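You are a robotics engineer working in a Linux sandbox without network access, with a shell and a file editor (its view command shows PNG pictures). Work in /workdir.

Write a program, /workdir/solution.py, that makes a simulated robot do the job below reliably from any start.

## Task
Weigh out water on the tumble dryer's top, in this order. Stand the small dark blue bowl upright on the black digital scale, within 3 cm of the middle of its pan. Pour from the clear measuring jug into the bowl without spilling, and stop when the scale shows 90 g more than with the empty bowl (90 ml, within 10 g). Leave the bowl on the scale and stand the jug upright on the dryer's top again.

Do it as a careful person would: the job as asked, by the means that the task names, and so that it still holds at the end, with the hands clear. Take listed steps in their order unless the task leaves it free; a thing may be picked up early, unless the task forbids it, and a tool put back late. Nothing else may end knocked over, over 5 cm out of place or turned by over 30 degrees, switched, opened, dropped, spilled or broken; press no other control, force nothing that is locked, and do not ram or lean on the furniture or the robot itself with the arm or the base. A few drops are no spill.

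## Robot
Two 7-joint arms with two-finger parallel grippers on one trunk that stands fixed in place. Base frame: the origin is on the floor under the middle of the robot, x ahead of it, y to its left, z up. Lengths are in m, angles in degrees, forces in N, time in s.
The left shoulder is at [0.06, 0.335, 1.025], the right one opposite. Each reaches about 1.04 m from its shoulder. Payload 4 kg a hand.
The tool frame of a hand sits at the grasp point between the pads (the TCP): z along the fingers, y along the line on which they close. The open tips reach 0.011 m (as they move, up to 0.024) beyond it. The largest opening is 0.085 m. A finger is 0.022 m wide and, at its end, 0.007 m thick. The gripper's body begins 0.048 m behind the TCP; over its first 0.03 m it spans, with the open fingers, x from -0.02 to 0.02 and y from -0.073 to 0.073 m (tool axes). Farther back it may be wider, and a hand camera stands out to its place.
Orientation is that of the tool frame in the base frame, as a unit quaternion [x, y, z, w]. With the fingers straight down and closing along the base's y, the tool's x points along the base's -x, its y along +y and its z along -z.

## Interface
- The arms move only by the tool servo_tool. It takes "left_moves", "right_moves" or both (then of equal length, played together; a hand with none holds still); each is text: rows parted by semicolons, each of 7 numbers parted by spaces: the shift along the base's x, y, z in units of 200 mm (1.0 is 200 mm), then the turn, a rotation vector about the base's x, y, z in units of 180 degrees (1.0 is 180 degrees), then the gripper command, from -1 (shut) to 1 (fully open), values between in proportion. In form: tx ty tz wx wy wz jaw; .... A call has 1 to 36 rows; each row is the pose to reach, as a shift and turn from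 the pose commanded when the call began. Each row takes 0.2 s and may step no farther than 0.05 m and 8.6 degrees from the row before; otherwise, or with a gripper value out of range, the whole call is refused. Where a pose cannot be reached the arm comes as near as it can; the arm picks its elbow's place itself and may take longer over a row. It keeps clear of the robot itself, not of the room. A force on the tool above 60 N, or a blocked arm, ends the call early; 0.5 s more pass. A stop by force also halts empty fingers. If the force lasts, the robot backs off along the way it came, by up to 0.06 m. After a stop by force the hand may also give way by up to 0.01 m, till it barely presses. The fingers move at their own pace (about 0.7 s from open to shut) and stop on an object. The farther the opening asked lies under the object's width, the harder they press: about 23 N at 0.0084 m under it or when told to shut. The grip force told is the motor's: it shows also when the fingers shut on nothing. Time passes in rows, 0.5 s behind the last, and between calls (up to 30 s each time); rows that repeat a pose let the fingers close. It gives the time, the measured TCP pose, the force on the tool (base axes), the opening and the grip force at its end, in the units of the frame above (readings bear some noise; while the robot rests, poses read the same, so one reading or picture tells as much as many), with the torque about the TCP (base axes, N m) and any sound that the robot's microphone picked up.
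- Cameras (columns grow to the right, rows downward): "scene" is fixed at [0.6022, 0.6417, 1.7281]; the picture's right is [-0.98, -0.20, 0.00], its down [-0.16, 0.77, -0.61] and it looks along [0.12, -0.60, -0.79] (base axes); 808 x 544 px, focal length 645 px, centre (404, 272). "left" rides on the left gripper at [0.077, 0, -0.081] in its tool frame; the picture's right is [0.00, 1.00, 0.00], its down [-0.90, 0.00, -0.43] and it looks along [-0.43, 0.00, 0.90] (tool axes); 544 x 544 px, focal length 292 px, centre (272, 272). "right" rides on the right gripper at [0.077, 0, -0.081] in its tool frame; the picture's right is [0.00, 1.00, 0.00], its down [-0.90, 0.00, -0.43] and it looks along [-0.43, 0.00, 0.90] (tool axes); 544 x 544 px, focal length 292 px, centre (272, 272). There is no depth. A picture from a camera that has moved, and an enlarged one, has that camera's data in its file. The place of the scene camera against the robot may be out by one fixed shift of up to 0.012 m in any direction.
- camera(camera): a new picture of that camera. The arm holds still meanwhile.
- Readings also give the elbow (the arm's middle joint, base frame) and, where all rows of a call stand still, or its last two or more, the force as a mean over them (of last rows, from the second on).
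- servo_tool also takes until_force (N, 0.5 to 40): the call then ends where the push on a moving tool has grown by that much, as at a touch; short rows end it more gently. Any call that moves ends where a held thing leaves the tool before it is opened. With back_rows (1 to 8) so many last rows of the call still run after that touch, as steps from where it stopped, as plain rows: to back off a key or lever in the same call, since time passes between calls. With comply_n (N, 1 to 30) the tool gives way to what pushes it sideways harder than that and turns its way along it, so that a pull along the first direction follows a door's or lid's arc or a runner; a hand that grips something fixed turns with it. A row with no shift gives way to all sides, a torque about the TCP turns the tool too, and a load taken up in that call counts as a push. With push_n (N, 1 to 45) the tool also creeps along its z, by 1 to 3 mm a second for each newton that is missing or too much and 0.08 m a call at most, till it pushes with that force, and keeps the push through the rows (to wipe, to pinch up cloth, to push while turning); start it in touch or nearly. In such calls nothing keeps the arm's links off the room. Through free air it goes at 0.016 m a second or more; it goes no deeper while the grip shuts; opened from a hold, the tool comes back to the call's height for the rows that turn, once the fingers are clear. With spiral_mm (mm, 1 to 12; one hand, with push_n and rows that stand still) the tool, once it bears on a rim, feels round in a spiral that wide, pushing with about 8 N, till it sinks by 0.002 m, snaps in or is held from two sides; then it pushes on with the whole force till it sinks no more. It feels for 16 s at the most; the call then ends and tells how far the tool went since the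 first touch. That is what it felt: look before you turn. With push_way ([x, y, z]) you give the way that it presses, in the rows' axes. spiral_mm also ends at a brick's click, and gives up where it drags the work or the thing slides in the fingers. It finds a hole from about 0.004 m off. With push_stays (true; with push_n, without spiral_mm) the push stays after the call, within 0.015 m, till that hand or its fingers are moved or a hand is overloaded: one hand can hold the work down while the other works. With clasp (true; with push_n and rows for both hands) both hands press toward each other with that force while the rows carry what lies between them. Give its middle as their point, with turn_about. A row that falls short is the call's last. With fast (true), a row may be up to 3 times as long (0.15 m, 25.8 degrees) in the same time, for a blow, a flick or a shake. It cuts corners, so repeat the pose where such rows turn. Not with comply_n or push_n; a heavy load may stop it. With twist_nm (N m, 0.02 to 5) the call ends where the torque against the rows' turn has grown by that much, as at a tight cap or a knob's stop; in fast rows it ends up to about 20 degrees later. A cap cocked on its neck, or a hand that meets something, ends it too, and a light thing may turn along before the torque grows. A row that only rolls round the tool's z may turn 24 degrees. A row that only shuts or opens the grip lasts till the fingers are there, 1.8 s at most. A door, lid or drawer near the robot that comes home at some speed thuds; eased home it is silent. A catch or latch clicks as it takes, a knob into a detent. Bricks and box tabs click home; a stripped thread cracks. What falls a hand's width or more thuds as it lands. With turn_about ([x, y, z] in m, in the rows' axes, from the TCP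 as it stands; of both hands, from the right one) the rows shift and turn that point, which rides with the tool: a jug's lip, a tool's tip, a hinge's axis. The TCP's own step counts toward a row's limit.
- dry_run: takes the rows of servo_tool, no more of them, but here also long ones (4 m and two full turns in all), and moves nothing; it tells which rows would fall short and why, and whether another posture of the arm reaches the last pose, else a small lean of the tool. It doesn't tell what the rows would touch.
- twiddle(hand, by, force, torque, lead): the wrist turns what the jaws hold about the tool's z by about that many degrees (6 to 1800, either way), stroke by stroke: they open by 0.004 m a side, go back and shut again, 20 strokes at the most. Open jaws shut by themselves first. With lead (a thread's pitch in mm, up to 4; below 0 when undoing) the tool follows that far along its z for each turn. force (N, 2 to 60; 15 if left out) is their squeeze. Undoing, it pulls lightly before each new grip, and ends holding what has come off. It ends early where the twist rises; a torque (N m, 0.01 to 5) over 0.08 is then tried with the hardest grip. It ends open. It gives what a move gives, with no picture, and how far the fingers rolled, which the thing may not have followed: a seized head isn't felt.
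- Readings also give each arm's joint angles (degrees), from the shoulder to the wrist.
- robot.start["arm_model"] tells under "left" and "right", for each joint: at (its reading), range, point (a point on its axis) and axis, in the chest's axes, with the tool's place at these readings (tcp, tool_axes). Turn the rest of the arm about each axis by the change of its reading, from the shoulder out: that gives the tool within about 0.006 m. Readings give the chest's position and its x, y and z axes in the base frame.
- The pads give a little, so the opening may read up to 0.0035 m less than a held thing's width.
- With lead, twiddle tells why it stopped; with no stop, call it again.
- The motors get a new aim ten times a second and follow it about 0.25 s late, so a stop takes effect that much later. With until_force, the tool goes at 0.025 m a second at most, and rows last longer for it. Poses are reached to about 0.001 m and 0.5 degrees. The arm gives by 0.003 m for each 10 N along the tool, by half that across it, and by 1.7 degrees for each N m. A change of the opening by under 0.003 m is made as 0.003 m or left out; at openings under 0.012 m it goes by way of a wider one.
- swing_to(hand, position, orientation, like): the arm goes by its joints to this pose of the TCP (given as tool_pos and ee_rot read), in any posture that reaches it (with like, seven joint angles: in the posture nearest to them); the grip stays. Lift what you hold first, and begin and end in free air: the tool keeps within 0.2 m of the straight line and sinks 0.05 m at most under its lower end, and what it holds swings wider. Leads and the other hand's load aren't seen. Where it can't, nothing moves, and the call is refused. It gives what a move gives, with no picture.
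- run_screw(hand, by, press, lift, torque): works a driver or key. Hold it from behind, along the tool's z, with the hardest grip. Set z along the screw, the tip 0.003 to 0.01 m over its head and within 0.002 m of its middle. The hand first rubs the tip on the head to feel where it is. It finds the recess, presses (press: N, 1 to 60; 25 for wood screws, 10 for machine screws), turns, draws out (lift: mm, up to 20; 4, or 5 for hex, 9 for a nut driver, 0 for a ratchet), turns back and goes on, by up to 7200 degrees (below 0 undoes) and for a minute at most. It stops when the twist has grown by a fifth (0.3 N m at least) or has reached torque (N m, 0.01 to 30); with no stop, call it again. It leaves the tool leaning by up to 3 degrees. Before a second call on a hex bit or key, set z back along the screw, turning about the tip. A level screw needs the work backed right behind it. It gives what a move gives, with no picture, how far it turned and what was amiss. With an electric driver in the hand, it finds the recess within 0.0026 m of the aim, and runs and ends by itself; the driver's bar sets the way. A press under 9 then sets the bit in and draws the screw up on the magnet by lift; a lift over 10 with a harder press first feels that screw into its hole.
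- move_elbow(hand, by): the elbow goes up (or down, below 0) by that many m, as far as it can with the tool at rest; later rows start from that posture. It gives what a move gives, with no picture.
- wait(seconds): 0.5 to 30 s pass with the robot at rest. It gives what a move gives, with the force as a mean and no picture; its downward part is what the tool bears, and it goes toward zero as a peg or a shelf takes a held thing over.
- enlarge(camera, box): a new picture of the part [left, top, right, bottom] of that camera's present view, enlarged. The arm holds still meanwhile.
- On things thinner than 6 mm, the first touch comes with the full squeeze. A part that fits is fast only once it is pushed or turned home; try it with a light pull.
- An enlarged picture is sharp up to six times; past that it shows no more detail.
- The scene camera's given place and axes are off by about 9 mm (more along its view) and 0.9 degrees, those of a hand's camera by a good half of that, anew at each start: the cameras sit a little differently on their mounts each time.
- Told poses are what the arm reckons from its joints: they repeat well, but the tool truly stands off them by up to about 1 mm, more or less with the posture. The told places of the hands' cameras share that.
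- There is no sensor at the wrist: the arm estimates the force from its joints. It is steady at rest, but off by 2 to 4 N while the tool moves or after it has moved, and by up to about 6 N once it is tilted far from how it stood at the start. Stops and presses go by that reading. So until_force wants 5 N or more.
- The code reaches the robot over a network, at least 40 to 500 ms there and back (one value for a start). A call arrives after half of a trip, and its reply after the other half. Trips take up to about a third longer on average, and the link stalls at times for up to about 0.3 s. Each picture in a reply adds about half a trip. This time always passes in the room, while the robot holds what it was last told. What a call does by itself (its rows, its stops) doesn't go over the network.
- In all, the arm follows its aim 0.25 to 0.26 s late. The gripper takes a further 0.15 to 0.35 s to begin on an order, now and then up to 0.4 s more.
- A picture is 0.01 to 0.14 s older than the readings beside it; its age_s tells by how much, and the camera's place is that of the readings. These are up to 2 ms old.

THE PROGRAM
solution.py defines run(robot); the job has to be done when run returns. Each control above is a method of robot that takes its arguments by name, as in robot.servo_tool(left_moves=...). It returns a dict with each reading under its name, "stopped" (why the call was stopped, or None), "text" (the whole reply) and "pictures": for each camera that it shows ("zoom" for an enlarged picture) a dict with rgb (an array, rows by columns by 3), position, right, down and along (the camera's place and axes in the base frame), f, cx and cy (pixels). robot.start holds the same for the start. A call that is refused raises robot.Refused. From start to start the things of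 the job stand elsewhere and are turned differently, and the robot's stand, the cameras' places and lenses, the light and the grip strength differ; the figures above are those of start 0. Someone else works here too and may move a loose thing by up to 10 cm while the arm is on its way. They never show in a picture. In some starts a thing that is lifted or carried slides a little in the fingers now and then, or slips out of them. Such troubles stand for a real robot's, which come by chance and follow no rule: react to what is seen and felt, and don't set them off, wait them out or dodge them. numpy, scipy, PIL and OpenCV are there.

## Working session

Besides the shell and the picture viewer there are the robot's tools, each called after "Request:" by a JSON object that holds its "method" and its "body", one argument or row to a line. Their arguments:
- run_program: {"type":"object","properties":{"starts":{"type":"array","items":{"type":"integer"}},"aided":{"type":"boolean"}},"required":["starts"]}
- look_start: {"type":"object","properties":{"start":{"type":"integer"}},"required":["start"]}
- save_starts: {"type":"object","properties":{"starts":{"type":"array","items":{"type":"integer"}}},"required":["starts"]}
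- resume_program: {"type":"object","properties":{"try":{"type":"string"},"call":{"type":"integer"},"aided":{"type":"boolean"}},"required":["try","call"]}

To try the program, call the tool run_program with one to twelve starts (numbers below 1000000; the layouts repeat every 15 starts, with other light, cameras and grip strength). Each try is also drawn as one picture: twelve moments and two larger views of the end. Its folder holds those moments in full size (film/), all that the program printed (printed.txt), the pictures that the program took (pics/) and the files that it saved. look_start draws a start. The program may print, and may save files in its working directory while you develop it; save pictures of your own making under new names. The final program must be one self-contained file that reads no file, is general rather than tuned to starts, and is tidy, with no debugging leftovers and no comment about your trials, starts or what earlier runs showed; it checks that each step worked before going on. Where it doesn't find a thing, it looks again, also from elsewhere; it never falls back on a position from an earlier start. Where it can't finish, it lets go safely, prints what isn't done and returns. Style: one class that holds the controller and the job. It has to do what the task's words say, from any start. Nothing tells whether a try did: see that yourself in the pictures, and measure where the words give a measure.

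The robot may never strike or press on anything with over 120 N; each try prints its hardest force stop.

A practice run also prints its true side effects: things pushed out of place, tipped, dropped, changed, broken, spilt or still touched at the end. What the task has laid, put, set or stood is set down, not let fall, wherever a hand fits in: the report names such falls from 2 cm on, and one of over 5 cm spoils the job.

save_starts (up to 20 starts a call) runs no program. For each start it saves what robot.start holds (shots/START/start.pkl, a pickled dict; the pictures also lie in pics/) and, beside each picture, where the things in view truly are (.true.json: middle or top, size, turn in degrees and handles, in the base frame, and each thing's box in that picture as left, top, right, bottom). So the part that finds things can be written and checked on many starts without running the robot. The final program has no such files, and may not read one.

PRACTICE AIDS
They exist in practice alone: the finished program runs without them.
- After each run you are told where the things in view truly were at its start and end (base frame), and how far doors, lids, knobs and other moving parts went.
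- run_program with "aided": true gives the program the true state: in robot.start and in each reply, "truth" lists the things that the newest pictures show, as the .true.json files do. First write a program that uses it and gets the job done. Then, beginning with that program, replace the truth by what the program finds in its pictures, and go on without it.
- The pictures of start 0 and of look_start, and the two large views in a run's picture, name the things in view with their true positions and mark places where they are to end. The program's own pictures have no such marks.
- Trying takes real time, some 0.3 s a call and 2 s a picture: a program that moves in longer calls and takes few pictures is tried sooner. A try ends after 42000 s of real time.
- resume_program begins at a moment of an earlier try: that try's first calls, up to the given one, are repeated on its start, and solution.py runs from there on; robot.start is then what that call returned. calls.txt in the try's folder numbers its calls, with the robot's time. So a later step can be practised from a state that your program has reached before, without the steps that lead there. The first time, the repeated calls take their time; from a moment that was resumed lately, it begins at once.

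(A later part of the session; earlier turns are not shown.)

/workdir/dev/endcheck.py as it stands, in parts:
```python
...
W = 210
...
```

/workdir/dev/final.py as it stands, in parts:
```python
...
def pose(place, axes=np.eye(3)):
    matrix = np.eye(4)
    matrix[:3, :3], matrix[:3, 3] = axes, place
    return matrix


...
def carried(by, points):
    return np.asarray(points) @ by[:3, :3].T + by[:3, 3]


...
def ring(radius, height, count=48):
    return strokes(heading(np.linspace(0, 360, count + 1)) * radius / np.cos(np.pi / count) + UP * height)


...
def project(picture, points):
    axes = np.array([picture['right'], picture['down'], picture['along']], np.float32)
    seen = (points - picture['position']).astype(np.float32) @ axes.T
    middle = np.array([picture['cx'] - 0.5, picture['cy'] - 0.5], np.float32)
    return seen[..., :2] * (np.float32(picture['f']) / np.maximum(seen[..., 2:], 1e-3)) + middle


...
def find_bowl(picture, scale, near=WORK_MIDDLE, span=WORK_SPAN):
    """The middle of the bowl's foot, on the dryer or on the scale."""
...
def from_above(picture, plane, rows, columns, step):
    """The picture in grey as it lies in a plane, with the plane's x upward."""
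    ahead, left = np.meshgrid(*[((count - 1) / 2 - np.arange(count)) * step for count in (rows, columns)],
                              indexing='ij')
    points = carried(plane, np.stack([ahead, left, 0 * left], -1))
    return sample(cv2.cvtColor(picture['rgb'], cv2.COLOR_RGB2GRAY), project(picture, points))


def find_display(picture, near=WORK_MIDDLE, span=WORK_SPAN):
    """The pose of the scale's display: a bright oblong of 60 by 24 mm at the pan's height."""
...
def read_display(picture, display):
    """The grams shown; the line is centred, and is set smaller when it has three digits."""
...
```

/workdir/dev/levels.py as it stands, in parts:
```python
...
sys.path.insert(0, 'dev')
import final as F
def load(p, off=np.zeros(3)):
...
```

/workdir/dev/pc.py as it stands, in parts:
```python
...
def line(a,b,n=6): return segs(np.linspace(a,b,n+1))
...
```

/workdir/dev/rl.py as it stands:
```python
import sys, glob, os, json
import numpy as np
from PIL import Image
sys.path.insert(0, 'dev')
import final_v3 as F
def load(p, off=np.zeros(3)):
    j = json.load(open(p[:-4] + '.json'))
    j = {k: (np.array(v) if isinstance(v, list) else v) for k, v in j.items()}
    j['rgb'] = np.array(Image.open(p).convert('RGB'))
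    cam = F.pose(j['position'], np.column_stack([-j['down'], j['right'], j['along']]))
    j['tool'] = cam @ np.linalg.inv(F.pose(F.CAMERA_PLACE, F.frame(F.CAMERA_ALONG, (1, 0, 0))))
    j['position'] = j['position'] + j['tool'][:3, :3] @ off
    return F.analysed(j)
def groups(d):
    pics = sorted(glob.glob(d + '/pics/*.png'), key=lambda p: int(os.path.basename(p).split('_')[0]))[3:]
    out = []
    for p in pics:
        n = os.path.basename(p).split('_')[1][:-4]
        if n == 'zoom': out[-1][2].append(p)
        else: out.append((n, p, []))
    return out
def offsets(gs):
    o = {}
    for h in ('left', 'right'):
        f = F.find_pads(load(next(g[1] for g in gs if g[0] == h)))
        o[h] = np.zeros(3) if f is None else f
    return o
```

Request:
{"method": "run_program", "body": {
  "starts": [136,137,138,139,140,141,142,143,144,145,146,147]
}}

```text
start 136: the program ran to its end; ended at 126 s after 79 calls; force stops 0; side effects: none; picture: runs/026_start136/film.png
truly, at the start (base frame, m): lather bowl middle [0.695, 0.184, 0.871], turned -60.0 degrees; powder scale pan top [0.768, 0.02, 0.868], turned -90.0 degrees; water jug middle [0.686, -0.235, 0.922], turned -84.0 degrees; tumble dryer top top [0.882, 0.0, 0.85], turned -90.0 degrees; powder scale tare button middle [0.664, -0.035, 0.869], slid to -0.0 (shut 0.0, open 0.002)
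truly, at the end (base frame, m): lather bowl middle [0.769, 0.02, 0.889], turned -58.0 degrees; powder scale pan top [0.768, 0.02, 0.868], turned -90.0 degrees; water jug middle [0.684, -0.231, 0.922], turned -81.0 degrees; tumble dryer top top [0.882, 0.0, 0.85], turned -90.0 degrees; powder scale tare button middle [0.664, -0.035, 0.869], slid to -0.0 (shut 0.0, open 0.002); powder scale middle [0.75, 0.02, 0.859], turned -90.0 degrees; tumble dryer power button middle [0.591, -0.15, 0.76], slid to -0.0 (shut 0.0, open 0.002); tumble dryer water tank middle [0.665, 0.188, 0.768], slid to 0.0 (shut 0.0, open 0.2); tumble dryer program dial middle [0.583, 0.005, 0.776], turned to 0.0 degrees (shut 0.0, open 315.0)
truly, parts that move: powder scale tare button slides from 0 (shut) to 2 (open) mm: -0 at the start, -0 to -0 on the way, -0 at the end; tumble dryer water tank slides from 0 (shut) to 200 (open) mm: 0 at the start, 0 to 0 on the way, 0 at the end; tumble dryer program dial turns from 0 (shut) to 315 (open) degrees: 0 at the start, 0 to 0 on the way, 0 at the end; tumble dryer power button slides from 0 (shut) to 2 (open) mm: -0 at the start, -0 to -0 on the way, -0 at the end; tumble dryer start button slides from 0 (shut) to 2 (open) mm: -0 at the start, -0 to -0 on the way, -0 at the end; kettle switch turns from 0 (shut) to 14 (open) degrees: 0 at the start, 0 to 0 on the way, 0 at the end; kettle lid turns from 0 (shut) to 82 (open) degrees: -0 at the start, -0 to -0 on the way, -0 at the end; washing machine soap drawer slides from 0 (shut) to 200 (open) mm: 0 at the start, 0 to 0 on the way, 0 at the end
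Done: the bowl stands on the scale with 87 g of water, and the jug stands on the dryer.

start 137: the program ran to its end; ended at 220 s after 125 calls; force stops 0; side effects: none; picture: runs/026_start137/film.png
truly, at the start (base frame, m): lather bowl middle [0.674, 0.222, 0.871], turned 96.0 degrees; powder scale pan top [0.768, 0.07, 0.868], turned -90.0 degrees; water jug middle [0.711, -0.179, 0.922], turned 94.0 degrees; tumble dryer top top [0.882, 0.05, 0.85], turned -90.0 degrees
truly, at the end (base frame, m): lather bowl middle [0.775, 0.067, 0.889], turned 101.0 degrees; powder scale pan top [0.768, 0.07, 0.868], turned -90.0 degrees; water jug middle [0.751, -0.149, 0.922], turned -86.0 degrees; tumble dryer top top [0.882, 0.05, 0.85], turned -90.0 degrees; powder scale tare button middle [0.664, 0.015, 0.869], slid to -0.0 (shut 0.0, open 0.002); powder scale middle [0.75, 0.07, 0.859], turned -90.0 degrees; tumble dryer program dial middle [0.583, 0.055, 0.776], turned to 0.0 degrees (shut 0.0, open 315.0); vinegar bowl middle [0.74, -0.41, 0.876], turned -90.0 degrees; tumble dryer water tank middle [0.665, 0.238, 0.768], slid to 0.0 (shut 0.0, open 0.2)
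truly, parts that move: powder scale tare button slides from 0 (shut) to 2 (open) mm: -0 at the start, -0 to -0 on the way, -0 at the end; tumble dryer program dial turns from 0 (shut) to 315 (open) degrees: 0 at the start, 0 to 0 on the way, 0 at the end; tumble dryer water tank slides from 0 (shut) to 200 (open) mm: 0 at the start, 0 to 0 on the way, 0 at the end; tumble dryer start button slides from 0 (shut) to 2 (open) mm: -0 at the start, -0 to -0 on the way, -0 at the end; tumble dryer power button slides from 0 (shut) to 2 (open) mm: -0 at the start, -0 to -0 on the way, -0 at the end; kettle switch turns from 0 (shut) to 14 (open) degrees: 0 at the start, 0 to 0 on the way, 0 at the end; kettle lid turns from 0 (shut) to 82 (open) degrees: -0 at the start, -0 to -0 on the way, -0 at the end; washing machine soap drawer slides from 0 (shut) to 200 (open) mm: 0 at the start, 0 to 0 on the way, 0 at the end
Done: the bowl stands on the scale with 90 g of water, and the jug stands on the dryer.

start 138: the program ran to its end; ended at 155 s after 98 calls; force stops 0; side effects: none; picture: runs/026_start138/film.png
truly, at the start (base frame, m): lather bowl middle [0.859, 0.158, 0.871], turned 59.0 degrees; powder scale pan top [0.768, -0.03, 0.868], turned -90.0 degrees; water jug middle [0.766, -0.252, 0.922], turned -167.0 degrees; tumble dryer top top [0.882, -0.05, 0.85], turned -90.0 degrees; powder scale tare button middle [0.664, -0.085, 0.869], slid to -0.0 (shut 0.0, open 0.002); tumble dryer power button middle [0.591, -0.2, 0.76], slid to -0.0 (shut 0.0, open 0.002); tumble dryer water tank middle [0.665, 0.138, 0.768], slid to 0.0 (shut 0.0, open 0.2); tumble dryer program dial middle [0.583, -0.045, 0.776], turned to 0.0 degrees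 (shut 0.0, open 315.0); tumble dryer start button middle [0.591, -0.305, 0.76], slid to -0.0 (shut 0.0, open 0.002)
truly, at the end (base frame, m): lather bowl middle [0.773, -0.028, 0.889], turned 74.0 degrees; powder scale pan top [0.768, -0.03, 0.868], turned -90.0 degrees; water jug middle [0.755, -0.252, 0.922], turned -88.0 degrees; tumble dryer top top [0.882, -0.05, 0.85], turned -90.0 degrees; powder scale tare button middle [0.664, -0.085, 0.869], slid to -0.0 (shut 0.0, open 0.002); powder scale middle [0.75, -0.03, 0.859], turned -90.0 degrees; tumble dryer program dial middle [0.583, -0.045, 0.776], turned to 0.0 degrees (shut 0.0, open 315.0); tumble dryer water tank middle [0.665, 0.138, 0.768], slid to 0.0 (shut 0.0, open 0.2)
truly, parts that move: powder scale tare button slides from 0 (shut) to 2 (open) mm: -0 at the start, -0 to -0 on the way, -0 at the end; tumble dryer power button slides from 0 (shut) to 2 (open) mm: -0 at the start, -0 to -0 on the way, -0 at the end; tumble dryer water tank slides from 0 (shut) to 200 (open) mm: 0 at the start, 0 to 0 on the way, 0 at the end; tumble dryer program dial turns from 0 (shut) to 315 (open) degrees: 0 at the start, 0 to 0 on the way, 0 at the end; tumble dryer start button slides from 0 (shut) to 2 (open) mm: -0 at the start, -0 to -0 on the way, -0 at the end; kettle lid turns from 0 (shut) to 82 (open) degrees: -0 at the start, -0 to -0 on the way, -0 at the end; kettle switch turns from 0 (shut) to 14 (open) degrees: 0 at the start, 0 to 0 on the way, 0 at the end; cold tap turns from 0 (shut) to 85 (open) degrees: 0 at the start, 0 to 0 on the way, 0 at the end
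Done: the bowl stands on the scale with 88 g of water, and the jug stands on the dryer.

start 139: the program ran to its end; ended at 177 s after 107 calls; force stops 0; side effects: none; picture: runs/026_start139/film.png
truly, at the start (base frame, m): lather bowl middle [0.833, 0.22, 0.871], turned -9.0 degrees; powder scale pan top [0.768, 0.07, 0.868], turned -90.0 degrees; water jug middle [0.789, -0.174, 0.922], turned -149.0 degrees; tumble dryer top top [0.882, 0.05, 0.85], turned -90.0 degrees; powder scale tare button middle [0.664, 0.015, 0.869], slid to -0.0 (shut 0.0, open 0.002); tumble dryer start button middle [0.591, -0.205, 0.76], slid to -0.0 (shut 0.0, open 0.002); tumble dryer power button middle [0.591, -0.1, 0.76], slid to -0.0 (shut 0.0, open 0.002); tumble dryer program dial middle [0.583, 0.055, 0.776], turned to 0.0 degrees (shut 0.0, open 315.0)
truly, at the end (base frame, m): lather bowl middle [0.767, 0.064, 0.889], turned -5.0 degrees; powder scale pan top [0.768, 0.07, 0.868], turned -90.0 degrees; water jug middle [0.749, -0.15, 0.922], turned -89.0 degrees; tumble dryer top top [0.882, 0.05, 0.85], turned -90.0 degrees; powder scale tare button middle [0.664, 0.015, 0.869], slid to -0.0 (shut 0.0, open 0.002); powder scale middle [0.75, 0.07, 0.859], turned -90.0 degrees; tumble dryer start button middle [0.591, -0.205, 0.76], slid to -0.0 (shut 0.0, open 0.002); tumble dryer program dial middle [0.583, 0.055, 0.776], turned to 0.0 degrees (shut 0.0, open 315.0); vinegar bowl middle [0.74, -0.41, 0.876], turned -90.0 degrees; tumble dryer water tank middle [0.665, 0.238, 0.768], slid to 0.0 (shut 0.0, open 0.2)
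truly, parts that move: powder scale tare button slides from 0 (shut) to 2 (open) mm: -0 at the start, -0 to -0 on the way, -0 at the end; tumble dryer start button slides from 0 (shut) to 2 (open) mm: -0 at the start, -0 to -0 on the way, -0 at the end; tumble dryer power button slides from 0 (shut) to 2 (open) mm: -0 at the start, -0 to -0 on the way, -0 at the end; tumble dryer program dial turns from 0 (shut) to 315 (open) degrees: 0 at the start, 0 to 0 on the way, 0 at the end; tumble dryer water tank slides from 0 (shut) to 200 (open) mm: 0 at the start, 0 to 0 on the way, 0 at the end; kettle lid turns from 0 (shut) to 82 (open) degrees: -0 at the start, -0 to -0 on the way, -0 at the end; kettle switch turns from 0 (shut) to 14 (open) degrees: 0 at the start, 0 to 0 on the way, 0 at the end; washing machine soap drawer slides from 0 (shut) to 200 (open) mm: 0 at the start, 0 to 0 on the way, 0 at the end
Done: the bowl stands on the scale with 87 g of water, and the jug stands on the dryer.

start 140: the program ran to its end; ended at 175 s after 100 calls; force stops 0; side effects: none; picture: runs/026_start140/film.png
truly, at the start (base frame, m): lather bowl middle [0.595, 0.187, 0.871], turned 29.0 degrees; powder scale pan top [0.718, -0.03, 0.868], turned -90.0 degrees; water jug middle [0.654, -0.209, 0.922], turned -176.0 degrees; tumble dryer top top [0.832, -0.05, 0.85], turned -90.0 degrees; powder scale tare button middle [0.614, -0.085, 0.869], slid to -0.0 (shut 0.0, open 0.002); tumble dryer power button middle [0.541, -0.2, 0.76], slid to -0.0 (shut 0.0, open 0.002); tumble dryer program dial middle [0.533, -0.045, 0.776], turned to 0.0 degrees (shut 0.0, open 315.0); tumble dryer start button middle [0.541, -0.305, 0.76], slid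 to -0.0 (shut 0.0, open 0.002); powder scale middle [0.7, -0.03, 0.859], turned -90.0 degrees
truly, at the end (base frame, m): lather bowl middle [0.718, -0.035, 0.889], turned 33.0 degrees; powder scale pan top [0.718, -0.03, 0.868], turned -90.0 degrees; water jug middle [0.707, -0.251, 0.922], turned -89.0 degrees; tumble dryer top top [0.832, -0.05, 0.85], turned -90.0 degrees; powder scale tare button middle [0.614, -0.085, 0.869], slid to -0.0 (shut 0.0, open 0.002); powder scale middle [0.7, -0.03, 0.859], turned -90.0 degrees; tumble dryer water tank middle [0.615, 0.138, 0.768], slid to 0.0 (shut 0.0, open 0.2); kettle lid middle [0.951, -0.176, 1.065], turned to -0.0 degrees (shut 0.0, open 82.0); kettle switch middle [0.853, -0.228, 0.888], turned to 0.0 degrees (shut 0.0, open 14.0); tumble dryer program dial middle [0.533, -0.045, 0.776], turned to 0.0 degrees (shut 0.0, open 315.0)
truly, parts that move: powder scale tare button slides from 0 (shut) to 2 (open) mm: -0 at the start, -0 to -0 on the way, -0 at the end; tumble dryer power button slides from 0 (shut) to 2 (open) mm: -0 at the start, -0 to -0 on the way, -0 at the end; tumble dryer program dial turns from 0 (shut) to 315 (open) degrees: 0 at the start, 0 to 0 on the way, 0 at the end; tumble dryer start button slides from 0 (shut) to 2 (open) mm: -0 at the start, -0 to -0 on the way, -0 at the end; tumble dryer water tank slides from 0 (shut) to 200 (open) mm: 0 at the start, 0 to 0 on the way, 0 at the end; kettle lid turns from 0 (shut) to 82 (open) degrees: -0 at the start, -0 to -0 on the way, -0 at the end; kettle switch turns from 0 (shut) to 14 (open) degrees: 0 at the start, 0 to 0 on the way, 0 at the end; washing machine soap drawer slides from 0 (shut) to 200 (open) mm: 0 at the start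, 0 to 0 on the way, 0 at the end
Done: the bowl stands on the scale with 89 g of water, and the jug stands on the dryer.

start 141: the program ran to its end; ended at 175 s after 98 calls; force stops 0; side effects: none; picture: runs/026_start141/film.png
truly, at the start (base frame, m): lather bowl middle [0.845, 0.205, 0.871], turned -120.0 degrees; powder scale pan top [0.818, 0.02, 0.868], turned -90.0 degrees; water jug middle [0.805, -0.2, 0.922], turned -150.0 degrees; tumble dryer top top [0.932, 0.0, 0.85], turned -90.0 degrees; powder scale tare button middle [0.714, -0.035, 0.869], slid to -0.0 (shut 0.0, open 0.002); tumble dryer power button middle [0.641, -0.15, 0.76], slid to -0.0 (shut 0.0, open 0.002); tumble dryer start button middle [0.641, -0.255, 0.76], slid to -0.0 (shut 0.0, open 0.002); tumble dryer program dial middle [0.633, 0.005, 0.776], turned to 0.0 degrees (shut 0.0, open 315.0); tumble dryer water tank middle [0.715, 0.188, 0.768], slid to 0.0 (shut 0.0, open 0.2)
truly, at the end (base frame, m): lather bowl middle [0.824, 0.02, 0.889], turned -118.0 degrees; powder scale pan top [0.818, 0.02, 0.868], turned -90.0 degrees; water jug middle [0.802, -0.205, 0.922], turned -87.0 degrees; tumble dryer top top [0.932, 0.0, 0.85], turned -90.0 degrees; powder scale tare button middle [0.714, -0.035, 0.869], slid to -0.0 (shut 0.0, open 0.002); tumble dryer power button middle [0.641, -0.15, 0.76], slid to -0.0 (shut 0.0, open 0.002); tumble dryer start button middle [0.641, -0.255, 0.76], slid to -0.0 (shut 0.0, open 0.002); powder scale middle [0.8, 0.02, 0.859], turned -90.0 degrees; tumble dryer water tank middle [0.715, 0.188, 0.768], slid to 0.0 (shut 0.0, open 0.2); tumble dryer program dial middle [0.633, 0.005, 0.776], turned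 to 0.0 degrees (shut 0.0, open 315.0)
truly, parts that move: powder scale tare button slides from 0 (shut) to 2 (open) mm: -0 at the start, -0 to -0 on the way, -0 at the end; tumble dryer power button slides from 0 (shut) to 2 (open) mm: -0 at the start, -0 to -0 on the way, -0 at the end; tumble dryer start button slides from 0 (shut) to 2 (open) mm: -0 at the start, -0 to -0 on the way, -0 at the end; tumble dryer program dial turns from 0 (shut) to 315 (open) degrees: 0 at the start, 0 to 0 on the way, 0 at the end; tumble dryer water tank slides from 0 (shut) to 200 (open) mm: 0 at the start, 0 to 0 on the way, 0 at the end; kettle switch turns from 0 (shut) to 14 (open) degrees: 0 at the start, 0 to 0 on the way, 0 at the end; kettle lid turns from 0 (shut) to 82 (open) degrees: -0 at the start, -0 to -0 on the way, -0 at the end; washing machine soap drawer slides from 0 (shut) to 200 (open) mm: 0 at the start, 0 to 0 on the way, 0 at the end
Done: the bowl stands on the scale with 86 g of water, and the jug stands on the dryer.

start 142: the program ran to its end; ended at 136 s after 96 calls; force stops 0; side effects: none; picture: runs/026_start142/film.png
truly, at the start (base frame, m): lather bowl middle [0.813, 0.2, 0.871], turned 153.0 degrees; powder scale pan top [0.718, 0.02, 0.868], turned -90.0 degrees; water jug middle [0.664, -0.235, 0.922], turned -16.0 degrees; tumble dryer top top [0.832, 0.0, 0.85], turned -90.0 degrees; powder scale tare button middle [0.614, -0.035, 0.869], slid to -0.0 (shut 0.0, open 0.002)
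truly, at the end (base frame, m): lather bowl middle [0.722, 0.016, 0.889], turned 163.0 degrees; powder scale pan top [0.718, 0.02, 0.868], turned -90.0 degrees; water jug middle [0.703, -0.208, 0.922], turned -89.0 degrees; tumble dryer top top [0.832, 0.0, 0.85], turned -90.0 degrees; powder scale tare button middle [0.614, -0.035, 0.869], slid to -0.0 (shut 0.0, open 0.002); powder scale middle [0.7, 0.02, 0.859], turned -90.0 degrees; tumble dryer water tank middle [0.615, 0.188, 0.768], slid to 0.0 (shut 0.0, open 0.2); kettle switch middle [0.853, -0.178, 0.888], turned to 0.0 degrees (shut 0.0, open 14.0); kettle lid middle [0.951, -0.126, 1.065], turned to -0.0 degrees (shut 0.0, open 82.0); vinegar bowl middle [0.69, -0.46, 0.876], turned -90.0 degrees; tumble dryer program dial middle [0.533, 0.005, 0.776], turned to 0.0 degrees (shut 0.0, open 315.0)
truly, parts that move: powder scale tare button slides from 0 (shut) to 2 (open) mm: -0 at the start, -0 to -0 on the way, -0 at the end; tumble dryer water tank slides from 0 (shut) to 200 (open) mm: 0 at the start, 0 to 0 on the way, 0 at the end; tumble dryer program dial turns from 0 (shut) to 315 (open) degrees: 0 at the start, 0 to 0 on the way, 0 at the end; tumble dryer power button slides from 0 (shut) to 2 (open) mm: -0 at the start, -0 to -0 on the way, -0 at the end; tumble dryer start button slides from 0 (shut) to 2 (open) mm: -0 at the start, -0 to -0 on the way, -0 at the end; kettle switch turns from 0 (shut) to 14 (open) degrees: 0 at the start, 0 to 0 on the way, 0 at the end; kettle lid turns from 0 (shut) to 82 (open) degrees: -0 at the start, -0 to -0 on the way, -0 at the end; cold tap turns from 0 (shut) to 85 (open) degrees: 0 at the start, 0 to 0 on the way, 0 at the end
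Done: the bowl stands on the scale with 85 g of water, and the jug stands on the dryer.

start 143: the program ran to its end; ended at 139 s after 79 calls; force stops 0; side effects: none; picture: runs/026_start143/film.png
truly, at the start (base frame, m): lather bowl middle [0.888, 0.2, 0.871], turned -174.0 degrees; powder scale pan top [0.718, 0.07, 0.868], turned -90.0 degrees; water jug middle [0.758, -0.137, 0.922], turned -77.0 degrees; tumble dryer top top [0.832, 0.05, 0.85], turned -90.0 degrees; powder scale tare button middle [0.614, 0.015, 0.869], slid to -0.0 (shut 0.0, open 0.002)
truly, at the end (base frame, m): lather bowl middle [0.716, 0.069, 0.889], turned -173.0 degrees; powder scale pan top [0.718, 0.07, 0.868], turned -90.0 degrees; water jug middle [0.759, -0.134, 0.922], turned -74.0 degrees; tumble dryer top top [0.832, 0.05, 0.85], turned -90.0 degrees; powder scale tare button middle [0.614, 0.015, 0.869], slid to -0.0 (shut 0.0, open 0.002); powder scale middle [0.7, 0.07, 0.859], turned -90.0 degrees; vinegar bowl middle [0.69, -0.41, 0.876], turned -90.0 degrees; tumble dryer water tank middle [0.615, 0.238, 0.768], slid to 0.0 (shut 0.0, open 0.2); tumble dryer program dial middle [0.533, 0.055, 0.776], turned to 0.0 degrees (shut 0.0, open 315.0); kettle switch middle [0.853, -0.128, 0.888], turned to 0.0 degrees (shut 0.0, open 14.0); kettle lid middle [0.951, -0.076, 1.065], turned to -0.0 degrees (shut 0.0, open 82.0)
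truly, parts that move: powder scale tare button slides from 0 (shut) to 2 (open) mm: -0 at the start, -0 to -0 on the way, -0 at the end; tumble dryer water tank slides from 0 (shut) to 200 (open) mm: 0 at the start, 0 to 0 on the way, 0 at the end; tumble dryer program dial turns from 0 (shut) to 315 (open) degrees: 0 at the start, 0 to 0 on the way, 0 at the end; tumble dryer start button slides from 0 (shut) to 2 (open) mm: -0 at the start, -0 to -0 on the way, -0 at the end; tumble dryer power button slides from 0 (shut) to 2 (open) mm: -0 at the start, -0 to -0 on the way, -0 at the end; kettle switch turns from 0 (shut) to 14 (open) degrees: 0 at the start, 0 to 0 on the way, 0 at the end; kettle lid turns from 0 (shut) to 82 (open) degrees: -0 at the start, -0 to -0 on the way, -0 at the end; washing machine soap drawer slides from 0 (shut) to 200 (open) mm: 0 at the start, 0 to 0 on the way, 0 at the end
Done: the bowl stands on the scale with 86 g of water, and the jug stands on the dryer.

start 144: the program ran to its end; ended at 193 s after 119 calls; force stops 0; side effects: none; picture: runs/026_start144/film.png
truly, at the start (base frame, m): lather bowl middle [0.798, 0.288, 0.871], turned 146.0 degrees; powder scale pan top [0.768, 0.07, 0.868], turned -90.0 degrees; water jug middle [0.774, -0.133, 0.922], turned 101.0 degrees; tumble dryer top top [0.882, 0.05, 0.85], turned -90.0 degrees; powder scale tare button middle [0.664, 0.015, 0.869], slid to -0.0 (shut 0.0, open 0.002); tumble dryer program dial middle [0.583, 0.055, 0.776], turned to 0.0 degrees (shut 0.0, open 315.0)
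truly, at the end (base frame, m): lather bowl middle [0.769, 0.067, 0.889], turned 149.0 degrees; powder scale pan top [0.768, 0.07, 0.868], turned -90.0 degrees; water jug middle [0.755, -0.157, 0.922], turned -89.0 degrees; tumble dryer top top [0.882, 0.05, 0.85], turned -90.0 degrees; powder scale tare button middle [0.664, 0.015, 0.869], slid to -0.0 (shut 0.0, open 0.002); powder scale middle [0.75, 0.07, 0.859], turned -90.0 degrees; tumble dryer program dial middle [0.583, 0.055, 0.776], turned to 0.0 degrees (shut 0.0, open 315.0); vinegar bowl middle [0.74, -0.41, 0.876], turned -90.0 degrees; tumble dryer water tank middle [0.665, 0.238, 0.768], slid to 0.0 (shut 0.0, open 0.2)
truly, parts that move: powder scale tare button slides from 0 (shut) to 2 (open) mm: -0 at the start, -0 to -0 on the way, -0 at the end; tumble dryer program dial turns from 0 (shut) to 315 (open) degrees: 0 at the start, 0 to 0 on the way, 0 at the end; tumble dryer water tank slides from 0 (shut) to 200 (open) mm: 0 at the start, 0 to 0 on the way, 0 at the end; tumble dryer start button slides from 0 (shut) to 2 (open) mm: -0 at the start, -0 to -0 on the way, -0 at the end; tumble dryer power button slides from 0 (shut) to 2 (open) mm: -0 at the start, -0 to -0 on the way, -0 at the end; kettle switch turns from 0 (shut) to 14 (open) degrees: 0 at the start, 0 to 0 on the way, 0 at the end; kettle lid turns from 0 (shut) to 82 (open) degrees: -0 at the start, -0 to -0 on the way, -0 at the end; washing machine soap drawer slides from 0 (shut) to 200 (open) mm: 0 at the start, 0 to 0 on the way, 0 at the end
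Done: the bowl stands on the scale with 87 g of water, and the jug stands on the dryer.

start 145: the program ran to its end; ended at 160 s after 96 calls; force stops 0; side effects: none; picture: runs/026_start145/film.png
truly, at the start (base frame, m): lather bowl middle [0.981, 0.244, 0.871], turned 141.0 degrees; powder scale pan top [0.818, 0.02, 0.868], turned -90.0 degrees; water jug middle [0.83, -0.209, 0.922], turned -137.0 degrees; tumble dryer top top [0.932, 0.0, 0.85], turned -90.0 degrees; tumble dryer program dial middle [0.633, 0.005, 0.776], turned to 0.0 degrees (shut 0.0, open 315.0); powder scale tare button middle [0.714, -0.035, 0.869], slid to -0.0 (shut 0.0, open 0.002); tumble dryer water tank middle [0.715, 0.188, 0.768], slid to 0.0 (shut 0.0, open 0.2)
truly, at the end (base frame, m): lather bowl middle [0.812, 0.018, 0.889], turned 140.0 degrees; powder scale pan top [0.818, 0.02, 0.868], turned -90.0 degrees; water jug middle [0.799, -0.194, 0.922], turned -89.0 degrees; tumble dryer top top [0.932, 0.0, 0.85], turned -90.0 degrees; powder scale tare button middle [0.714, -0.035, 0.869], slid to -0.0 (shut 0.0, open 0.002); tumble dryer power button middle [0.641, -0.15, 0.76], slid to -0.0 (shut 0.0, open 0.002); tumble dryer start button middle [0.641, -0.255, 0.76], slid to -0.0 (shut 0.0, open 0.002); powder scale middle [0.8, 0.02, 0.859], turned -90.0 degrees; tumble dryer water tank middle [0.715, 0.188, 0.768], slid to 0.0 (shut 0.0, open 0.2); tumble dryer program dial middle [0.633, 0.005, 0.776], turned to 0.0 degrees (shut 0.0, open 315.0)
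truly, parts that move: tumble dryer program dial turns from 0 (shut) to 315 (open) degrees: 0 at the start, 0 to 0 on the way, 0 at the end; powder scale tare button slides from 0 (shut) to 2 (open) mm: -0 at the start, -0 to -0 on the way, -0 at the end; tumble dryer water tank slides from 0 (shut) to 200 (open) mm: 0 at the start, 0 to 0 on the way, 0 at the end; tumble dryer power button slides from 0 (shut) to 2 (open) mm: -0 at the start, -0 to -0 on the way, -0 at the end; tumble dryer start button slides from 0 (shut) to 2 (open) mm: -0 at the start, -0 to -0 on the way, -0 at the end; cold tap turns from 0 (shut) to 85 (open) degrees: 0 at the start, 0 to 0 on the way, 0 at the end; tap spout turns from 0 (shut) to 60 (open) degrees: 0 at the start, 0 to 0 on the way, 0 at the end; kettle lid turns from 0 (shut) to 82 (open) degrees: -0 at the start, -0 to -0 on the way, -0 at the end
Done: the bowl stands on the scale with 85 g of water, and the jug stands on the dryer.

start 146: the program ran to its end; ended at 181 s after 119 calls; force stops 0; side effects: none; picture: runs/026_start146/film.png
truly, at the start (base frame, m): lather bowl middle [0.859, 0.218, 0.871], turned -175.0 degrees; powder scale pan top [0.768, 0.07, 0.868], turned -90.0 degrees; water jug middle [0.749, -0.139, 0.922], turned 73.0 degrees; tumble dryer top top [0.882, 0.05, 0.85], turned -90.0 degrees; powder scale tare button middle [0.664, 0.015, 0.869], slid to -0.0 (shut 0.0, open 0.002)
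truly, at the end (base frame, m): lather bowl middle [0.776, 0.067, 0.889], turned -168.0 degrees; powder scale pan top [0.768, 0.07, 0.868], turned -90.0 degrees; water jug middle [0.754, -0.151, 0.922], turned -77.0 degrees; tumble dryer top top [0.882, 0.05, 0.85], turned -90.0 degrees; powder scale tare button middle [0.664, 0.015, 0.869], slid to -0.0 (shut 0.0, open 0.002); powder scale middle [0.75, 0.07, 0.859], turned -90.0 degrees; tumble dryer program dial middle [0.583, 0.055, 0.776], turned to 0.0 degrees (shut 0.0, open 315.0); tumble dryer water tank middle [0.665, 0.238, 0.768], slid to 0.0 (shut 0.0, open 0.2); vinegar bowl middle [0.74, -0.41, 0.876], turned -90.0 degrees
truly, parts that move: powder scale tare button slides from 0 (shut) to 2 (open) mm: -0 at the start, -0 to -0 on the way, -0 at the end; tumble dryer program dial turns from 0 (shut) to 315 (open) degrees: 0 at the start, 0 to 0 on the way, 0 at the end; tumble dryer water tank slides from 0 (shut) to 200 (open) mm: 0 at the start, 0 to 0 on the way, 0 at the end; tumble dryer start button slides from 0 (shut) to 2 (open) mm: -0 at the start, -0 to -0 on the way, -0 at the end; tumble dryer power button slides from 0 (shut) to 2 (open) mm: -0 at the start, -0 to -0 on the way, -0 at the end; kettle lid turns from 0 (shut) to 82 (open) degrees: -0 at the start, -0 to -0 on the way, -0 at the end; kettle switch turns from 0 (shut) to 14 (open) degrees: 0 at the start, 0 to 0 on the way, 0 at the end; washing machine soap drawer slides from 0 (shut) to 200 (open) mm: 0 at the start, 0 to 0 on the way, 0 at the end
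Done: the bowl stands on the scale with 90 g of water, and the jug stands on the dryer.

start 147: the program ran to its end; ended at 195 s after 128 calls; force stops 0; side effects: none; picture: runs/026_start147/film.png
truly, at the start (base frame, m): lather bowl middle [0.938, 0.156, 0.871], turned 145.0 degrees; powder scale pan top [0.768, 0.02, 0.868], turned -90.0 degrees; water jug middle [0.762, -0.222, 0.922], turned 82.0 degrees; tumble dryer top top [0.882, 0.0, 0.85], turned -90.0 degrees; powder scale tare button middle [0.664, -0.035, 0.869], slid to -0.0 (shut 0.0, open 0.002); tumble dryer power button middle [0.591, -0.15, 0.76], slid to -0.0 (shut 0.0, open 0.002); tumble dryer start button middle [0.591, -0.255, 0.76], slid to -0.0 (shut 0.0, open 0.002); tumble dryer program dial middle [0.583, 0.005, 0.776], turned to 0.0 degrees (shut 0.0, open 315.0); powder scale middle [0.75, 0.02, 0.859], turned -90.0 degrees; tumble dryer water tank middle [0.665, 0.188, 0.768], slid to 0.0 (shut 0.0, open 0.2)
truly, at the end (base frame, m): lather bowl middle [0.774, 0.018, 0.889], turned 151.0 degrees; powder scale pan top [0.768, 0.02, 0.868], turned -90.0 degrees; water jug middle [0.762, -0.202, 0.922], turned -74.0 degrees; tumble dryer top top [0.882, 0.0, 0.85], turned -90.0 degrees; powder scale tare button middle [0.664, -0.035, 0.869], slid to -0.0 (shut 0.0, open 0.002); powder scale middle [0.75, 0.02, 0.859], turned -90.0 degrees; tumble dryer start button middle [0.591, -0.255, 0.76], slid to -0.0 (shut 0.0, open 0.002); tumble dryer water tank middle [0.665, 0.188, 0.768], slid to 0.0 (shut 0.0, open 0.2); tumble dryer program dial middle [0.583, 0.005, 0.776], turned to 0.0 degrees (shut 0.0, open 315.0)
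truly, parts that move: powder scale tare button slides from 0 (shut) to 2 (open) mm: -0 at the start, -0 to -0 on the way, -0 at the end; tumble dryer power button slides from 0 (shut) to 2 (open) mm: -0 at the start, -0 to -0 on the way, -0 at the end; tumble dryer start button slides from 0 (shut) to 2 (open) mm: -0 at the start, -0 to -0 on the way, -0 at the end; tumble dryer program dial turns from 0 (shut) to 315 (open) degrees: 0 at the start, 0 to 0 on the way, 0 at the end; tumble dryer water tank slides from 0 (shut) to 200 (open) mm: 0 at the start, 0 to 0 on the way, 0 at the end; kettle lid turns from 0 (shut) to 82 (open) degrees: -0 at the start, -0 to -0 on the way, -0 at the end; kettle switch turns from 0 (shut) to 14 (open) degrees: 0 at the start, 0 to 0 on the way, 0 at the end; cold tap turns from 0 (shut) to 85 (open) degrees: 0 at the start, 0 to 0 on the way, 0 at the end
Done: the bowl stands on the scale with 92 g of water, and the jug stands on the dryer.
```

```bash
cd /workdir && python dev/endcheck.py 025 && python dev/endcheck.py 026 && python - <<'EOF'
import glob
from PIL import Image
a, b = Image.open('dev/endcheck_025.png'), Image.open('dev/endcheck_026.png')
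s = Image.new('RGB', (a.width, a.height + b.height)); s.paste(a, (0, 0)); s.paste(b, (0, a.height))
s.resize((s.width * 3 // 4, s.height * 3 // 4), Image.LANCZOS).save('dev/endcheck_last.png')
a, b = Image.open('dev/ends_025.png').crop((0, 0, 1600, 660)), Image.open('dev/ends_026.png')
s = Image.new('RGB', (1600, 1650)); s.paste(a, (0, 0)); s.paste(b, (0, 660)); s.resize((1120, 1155), Image.LANCZOS).save('dev/ends_last.png')
m={'swing_to':'W','camera':'c','enlarge':'z','dry_run':'D','servo_tool':'.'}
for d in sorted(glob.glob('runs/02[56]_start*')):
    t = ''.join(m.get(l.split()[3], '?') for l in open(d+'/calls.txt') if l.strip() and l[0].isdigit())
    for old, new in (('WcWcczz', ''), ('...czz......Wczz', '[bowl]'), ('c.czD.c.........W', '[turn]'), ('c.czWW.c...czzD', '[handle]'), ('......W..Wc.czWczz', '[end]'), ('.czz', '+')): t = t.replace(old, new)
    print(d[-3:], t)
EOF
cmp solution.py runs/026_start147/solution.py && cmp solution.py runs/025_start102/solution.py && echo "solution.py is the file that was tried"
```

```text
102 D.c.c[bowl][turn][turn][handle]..+++++[end]
120 D.c.c[bowl][turn][turn][handle]..+++++[end]
125 D.c.c[bowl][turn][handle]..+++++[end]
127 D.c.c.c[bowl][turn][handle]..+++++[end]
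134 D.c.c.cD.c.c[bowl][handle]..++++[end]
136 D.c.c[bowl][handle]..++++[end]
137 D.c.cD.cD.c.c[bowl][turn][turn][handle]..+++++[end]
138 D.c.c.c[bowl][turn][handle]..++++[end]
139 D.c.cD.c.c.c[bowl][turn][handle]..+++++[end]
140 D.c.c[bowl][turn][handle]..+++++[end]
141 D.c.c.c[bowl][turn][handle]..++++[end]
142 D.c.c[bowl][turn][handle]..++++[end]
143 D.c.c[bowl][handle]..++++[end]
144 D.c.c.c[bowl][turn][turn][handle]..+++++[end]
145 D.c.c[bowl][turn][handle]..++++[end]
146 D.c.c.c[bowl][turn][turn][handle]..+++++[end]
147 D.c.c.c.cD.c.c[bowl]zz[turn][turn][handle]..+++++[end]
solution.py is the file that was tried
```

View /workdir/dev/endcheck_last.png

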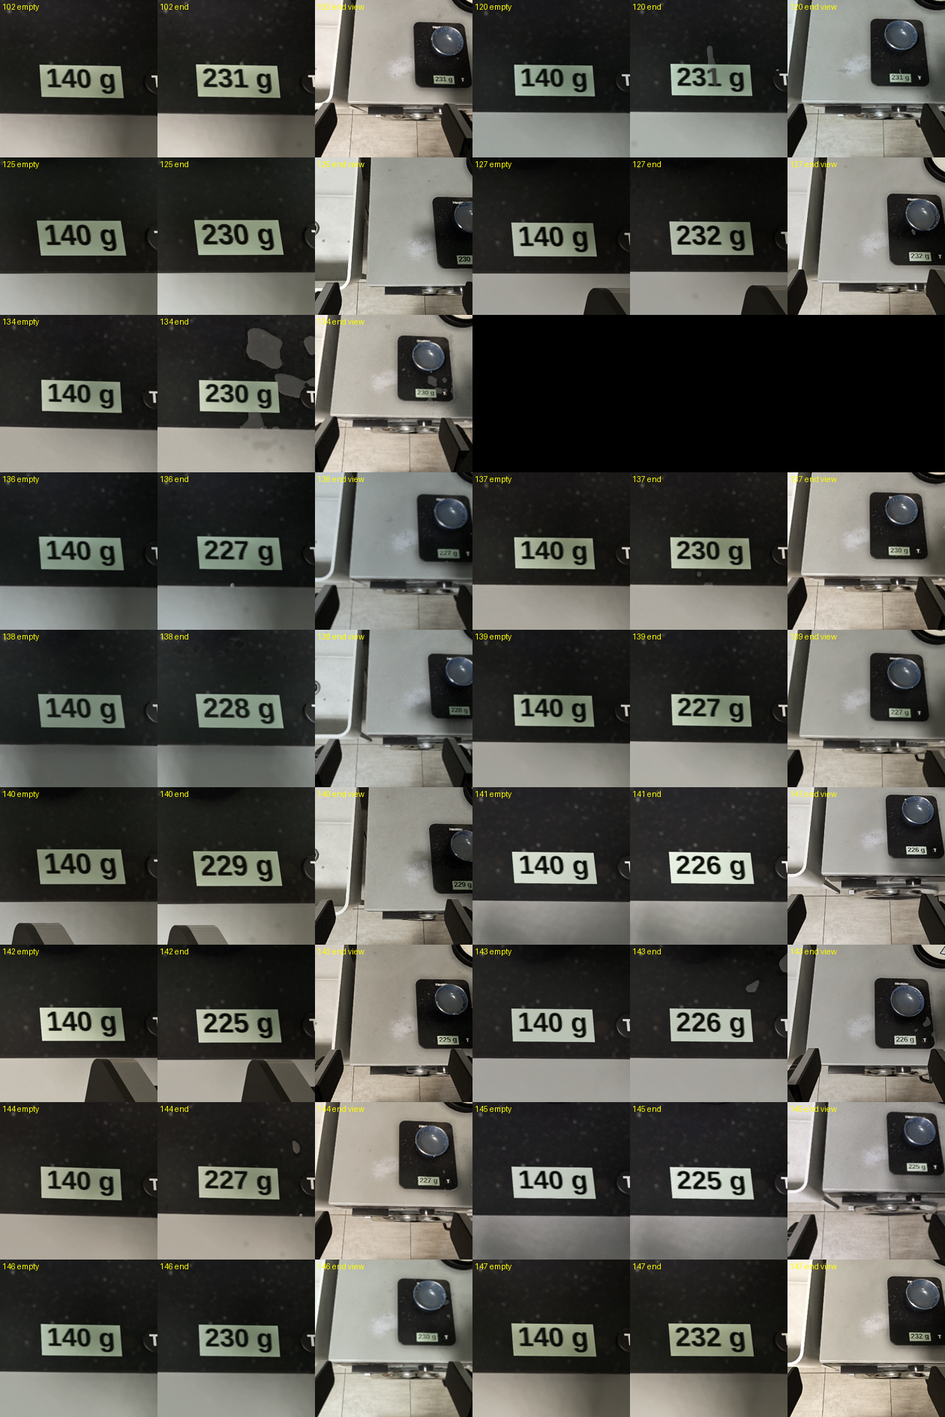

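View /workdir/dev/ends_last.png

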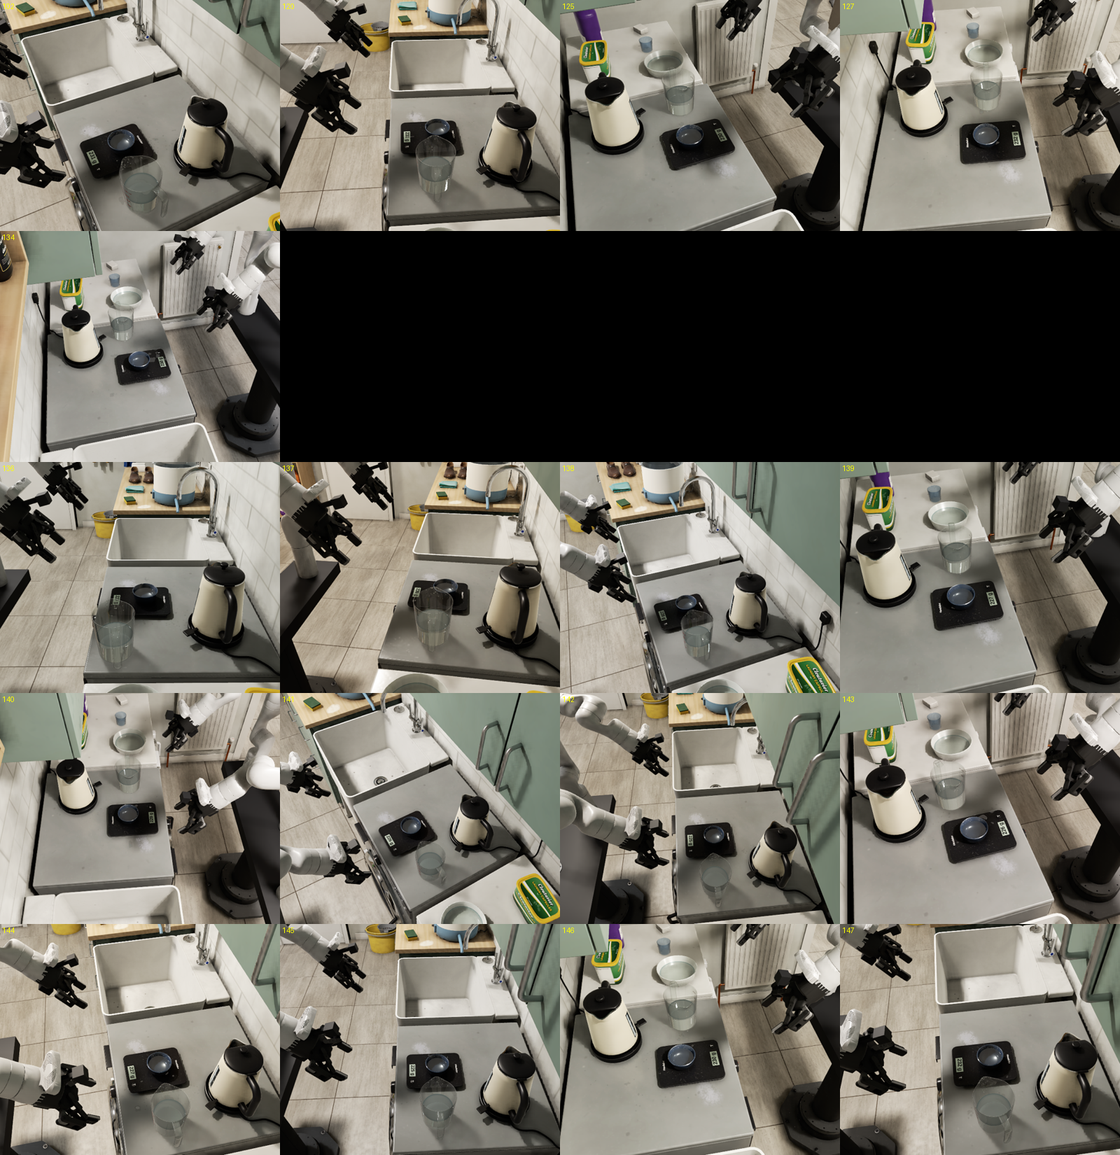

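```bash
cd /workdir && sed -i 's/import final as F/import final_v3 as F/' dev/levels.py && python dev/levels.py 025 026 | sed 's/np.float64//g; s/\[.*\]//' | tr '\n' ';' ; echo; cat > dev/s134.py <<'EOF'
from rl import *
import cv2
from PIL import ImageDraw
d = 'runs/025_start134'; gs = groups(d); off = offsets(gs)['left']
sel = [g for g in gs if g[0] == 'left' and len(g[2]) >= 2][-5:-1]
sheet = Image.new('RGB', (4 * 330, 330))
for i, g in enumerate(sel):
    pic = load(g[1], off); plane = F.find_display(pic) @ F.pose([0.07, -0.04, 0]); n, step = 330, 0.0009
    a, l = np.meshgrid(*[((n - 1) / 2 - np.arange(n)) * step] * 2, indexing='ij')
    im = cv2.remap(pic['rgb'], F.project(pic, F.carried(plane, np.stack([a, l, 0 * l], -1))), None, cv2.INTER_CUBIC)
    im = Image.fromarray(np.uint8(255 * (im / 255.) ** 0.7)); ImageDraw.Draw(im).line((10, 320, 10 + 0.02 / step, 320), fill=(255, 0, 0), width=2)
    sheet.paste(im, (330 * i, 0))
sheet.save('dev/s134.png')
EOF
python dev/s134.py
```

```text
025_start102  scale 91 jug lost 93;025_start120  scale 91 jug lost 88;025_start125  scale 90 jug lost 95;025_start127  scale 92 jug lost 91;025_start134  scale 90 jug lost 97;026_start136  scale 87 jug lost 88;026_start137  scale 90 jug lost 93;026_start138  scale 88 jug lost 86;026_start139  scale 87 jug lost 92;026_start140  scale 89 jug lost 88;026_start141  scale 86 jug lost 89;026_start142  scale 85 jug lost 88;026_start143  scale 86 jug lost 84;026_start144  scale 87 jug lost 88;026_start145  scale 85 jug lost 84;026_start146  scale 90 jug lost 93;026_start147  scale 92 jug lost 93;
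```

View /workdir/dev/s134.png

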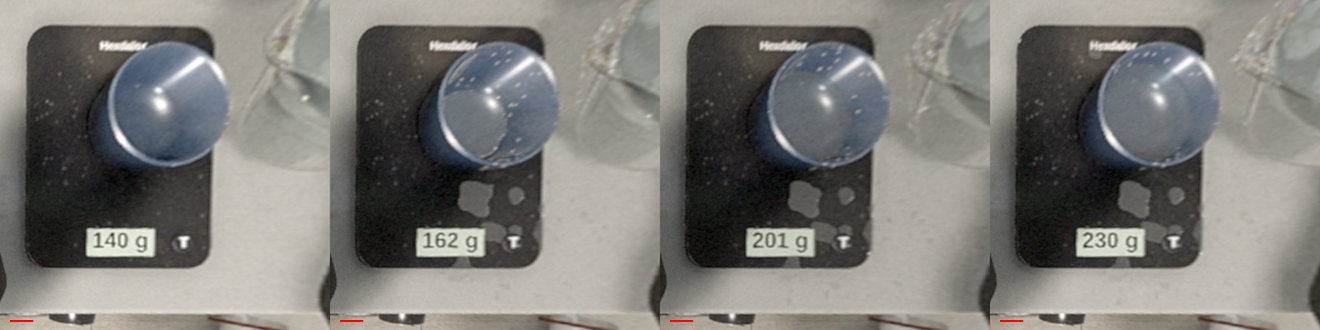

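```bash
cd /workdir && cat > dev/wet.py <<'EOF'
from rl import *
import cv2, pickle, final as N
from multiprocessing import Pool
def work(d):
    gs = groups(d); off = offsets(gs)['left']
    first = next((k for k, g in enumerate(gs) if g[0] == 'right' and len(g[2]) == 1), None)
    if first is None: return None
    last = [k for k, g in enumerate(gs) if g[0] == 'right'][-1]
    sel = [g for g in gs[first:last] if g[0] == 'left' and len(g[2]) >= 2][1:]
    out, ref = [], None
    for g in sel:
        pic = load(g[1], off); disp = F.find_display(pic)
        z = load(g[2][-1], off); seen = F.find_display(z, disp[:3, 3], 0.05); grams = N.read_display(z, seen)
        if ref is None:
            plane = seen @ F.pose([0.086, 0, 0]); bowl = F.find_bowl(pic, seen @ F.pose([F.DISPLAY_TO_PAN, 0, 0]))
            mask = np.ones(pic['rgb'].shape[:2], np.uint8) * 255
            hull = cv2.convexHull(np.int32(F.project(pic, bowl + np.concatenate([F.ring(.05, .043)[:, 0], F.ring(.035, 0)[:, 0]])))); cv2.fillConvexPoly(mask, hull, 0)
            mask = F.from_above(dict(pic, rgb=np.dstack([mask] * 3)), plane, 210, 160, 0.001) > 250
        im = np.log(cv2.GaussianBlur(F.from_above(pic, plane, 210, 160, 0.001).astype(np.float32), (0, 0), 1.2) + 10)
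        if ref is None: ref = im
        diff = im - cv2.dilate(ref, np.ones((3, 3))); diff -= np.median(im - ref)
        wet = cv2.morphologyEx(np.uint8((diff > 0.2) & mask), cv2.MORPH_OPEN, np.ones((3, 3))).sum()
        out.append((grams, int(wet)))
    return d[5:], out
if __name__ == '__main__':
    cv2.setNumThreads(1)
    with Pool(4) as pool: res = [r for r in pool.map(work, sorted(sum((glob.glob('runs/%s_start*' % r) for r in sys.argv[1:]), []))) if r]
    rows = np.array([(k, o[k + 1][0] - o[k][0], max(0, o[k + 1][1] - o[k][1])) for _, o in res for k in range(len(o) - 1)])
    print(len(res), 'pours')
    for k in range(5):
        r = rows[rows[:, 0] == k]
        if len(r): print('dip', k, 'n', len(r), 'grams', np.percentile(r[:, 1], [0, 50, 100]), 'new wet mm2 mean %.0f max %d' % (r[:, 2].mean(), r[:, 2].max()))
    r = rows[rows[:, 0] == 0]; print('first dip (g, mm2):', sorted(map(tuple, r[:, 1:].tolist())))
EOF
python dev/wet.py 020 023 024 025 026
```

```text
52 pours
dip 0 n 52 grams [10. 18. 25.] new wet mm2 mean 92 max 1643
dip 1 n 52 grams [32. 40. 48.] new wet mm2 mean 41 max 699
dip 2 n 52 grams [14. 19. 30.] new wet mm2 mean 10 max 154
dip 3 n 35 grams [ 4. 14. 19.] new wet mm2 mean 15 max 289
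first dip (g, mm2): [(10, 0), (11, 0), (13, 15), (14, 0), (14, 45), (14, 46), (15, 0), (15, 0), (15, 640), (16, 0), (16, 0), (16, 0), (16, 0), (16, 18), (16, 60), (17, 0), (17, 0), (17, 12), (17, 51), (17, 115), (17, 122), (17, 140), (17, 272), (18, 0), (18, 0), (18, 0), (18, 0), (18, 0), (18, 41), (18, 61), (18, 76), (18, 118), (18, 120), (19, 0), (19, 0), (19, 0), (19, 23), (19, 92), (19, 129), (20, 0), (20, 0), (20, 22), (20, 83), (21, 0), (21, 0), (21, 0), (21, 110), (22, 137), (22, 408), (22, 1643), (24, 119), (25, 72)]
```

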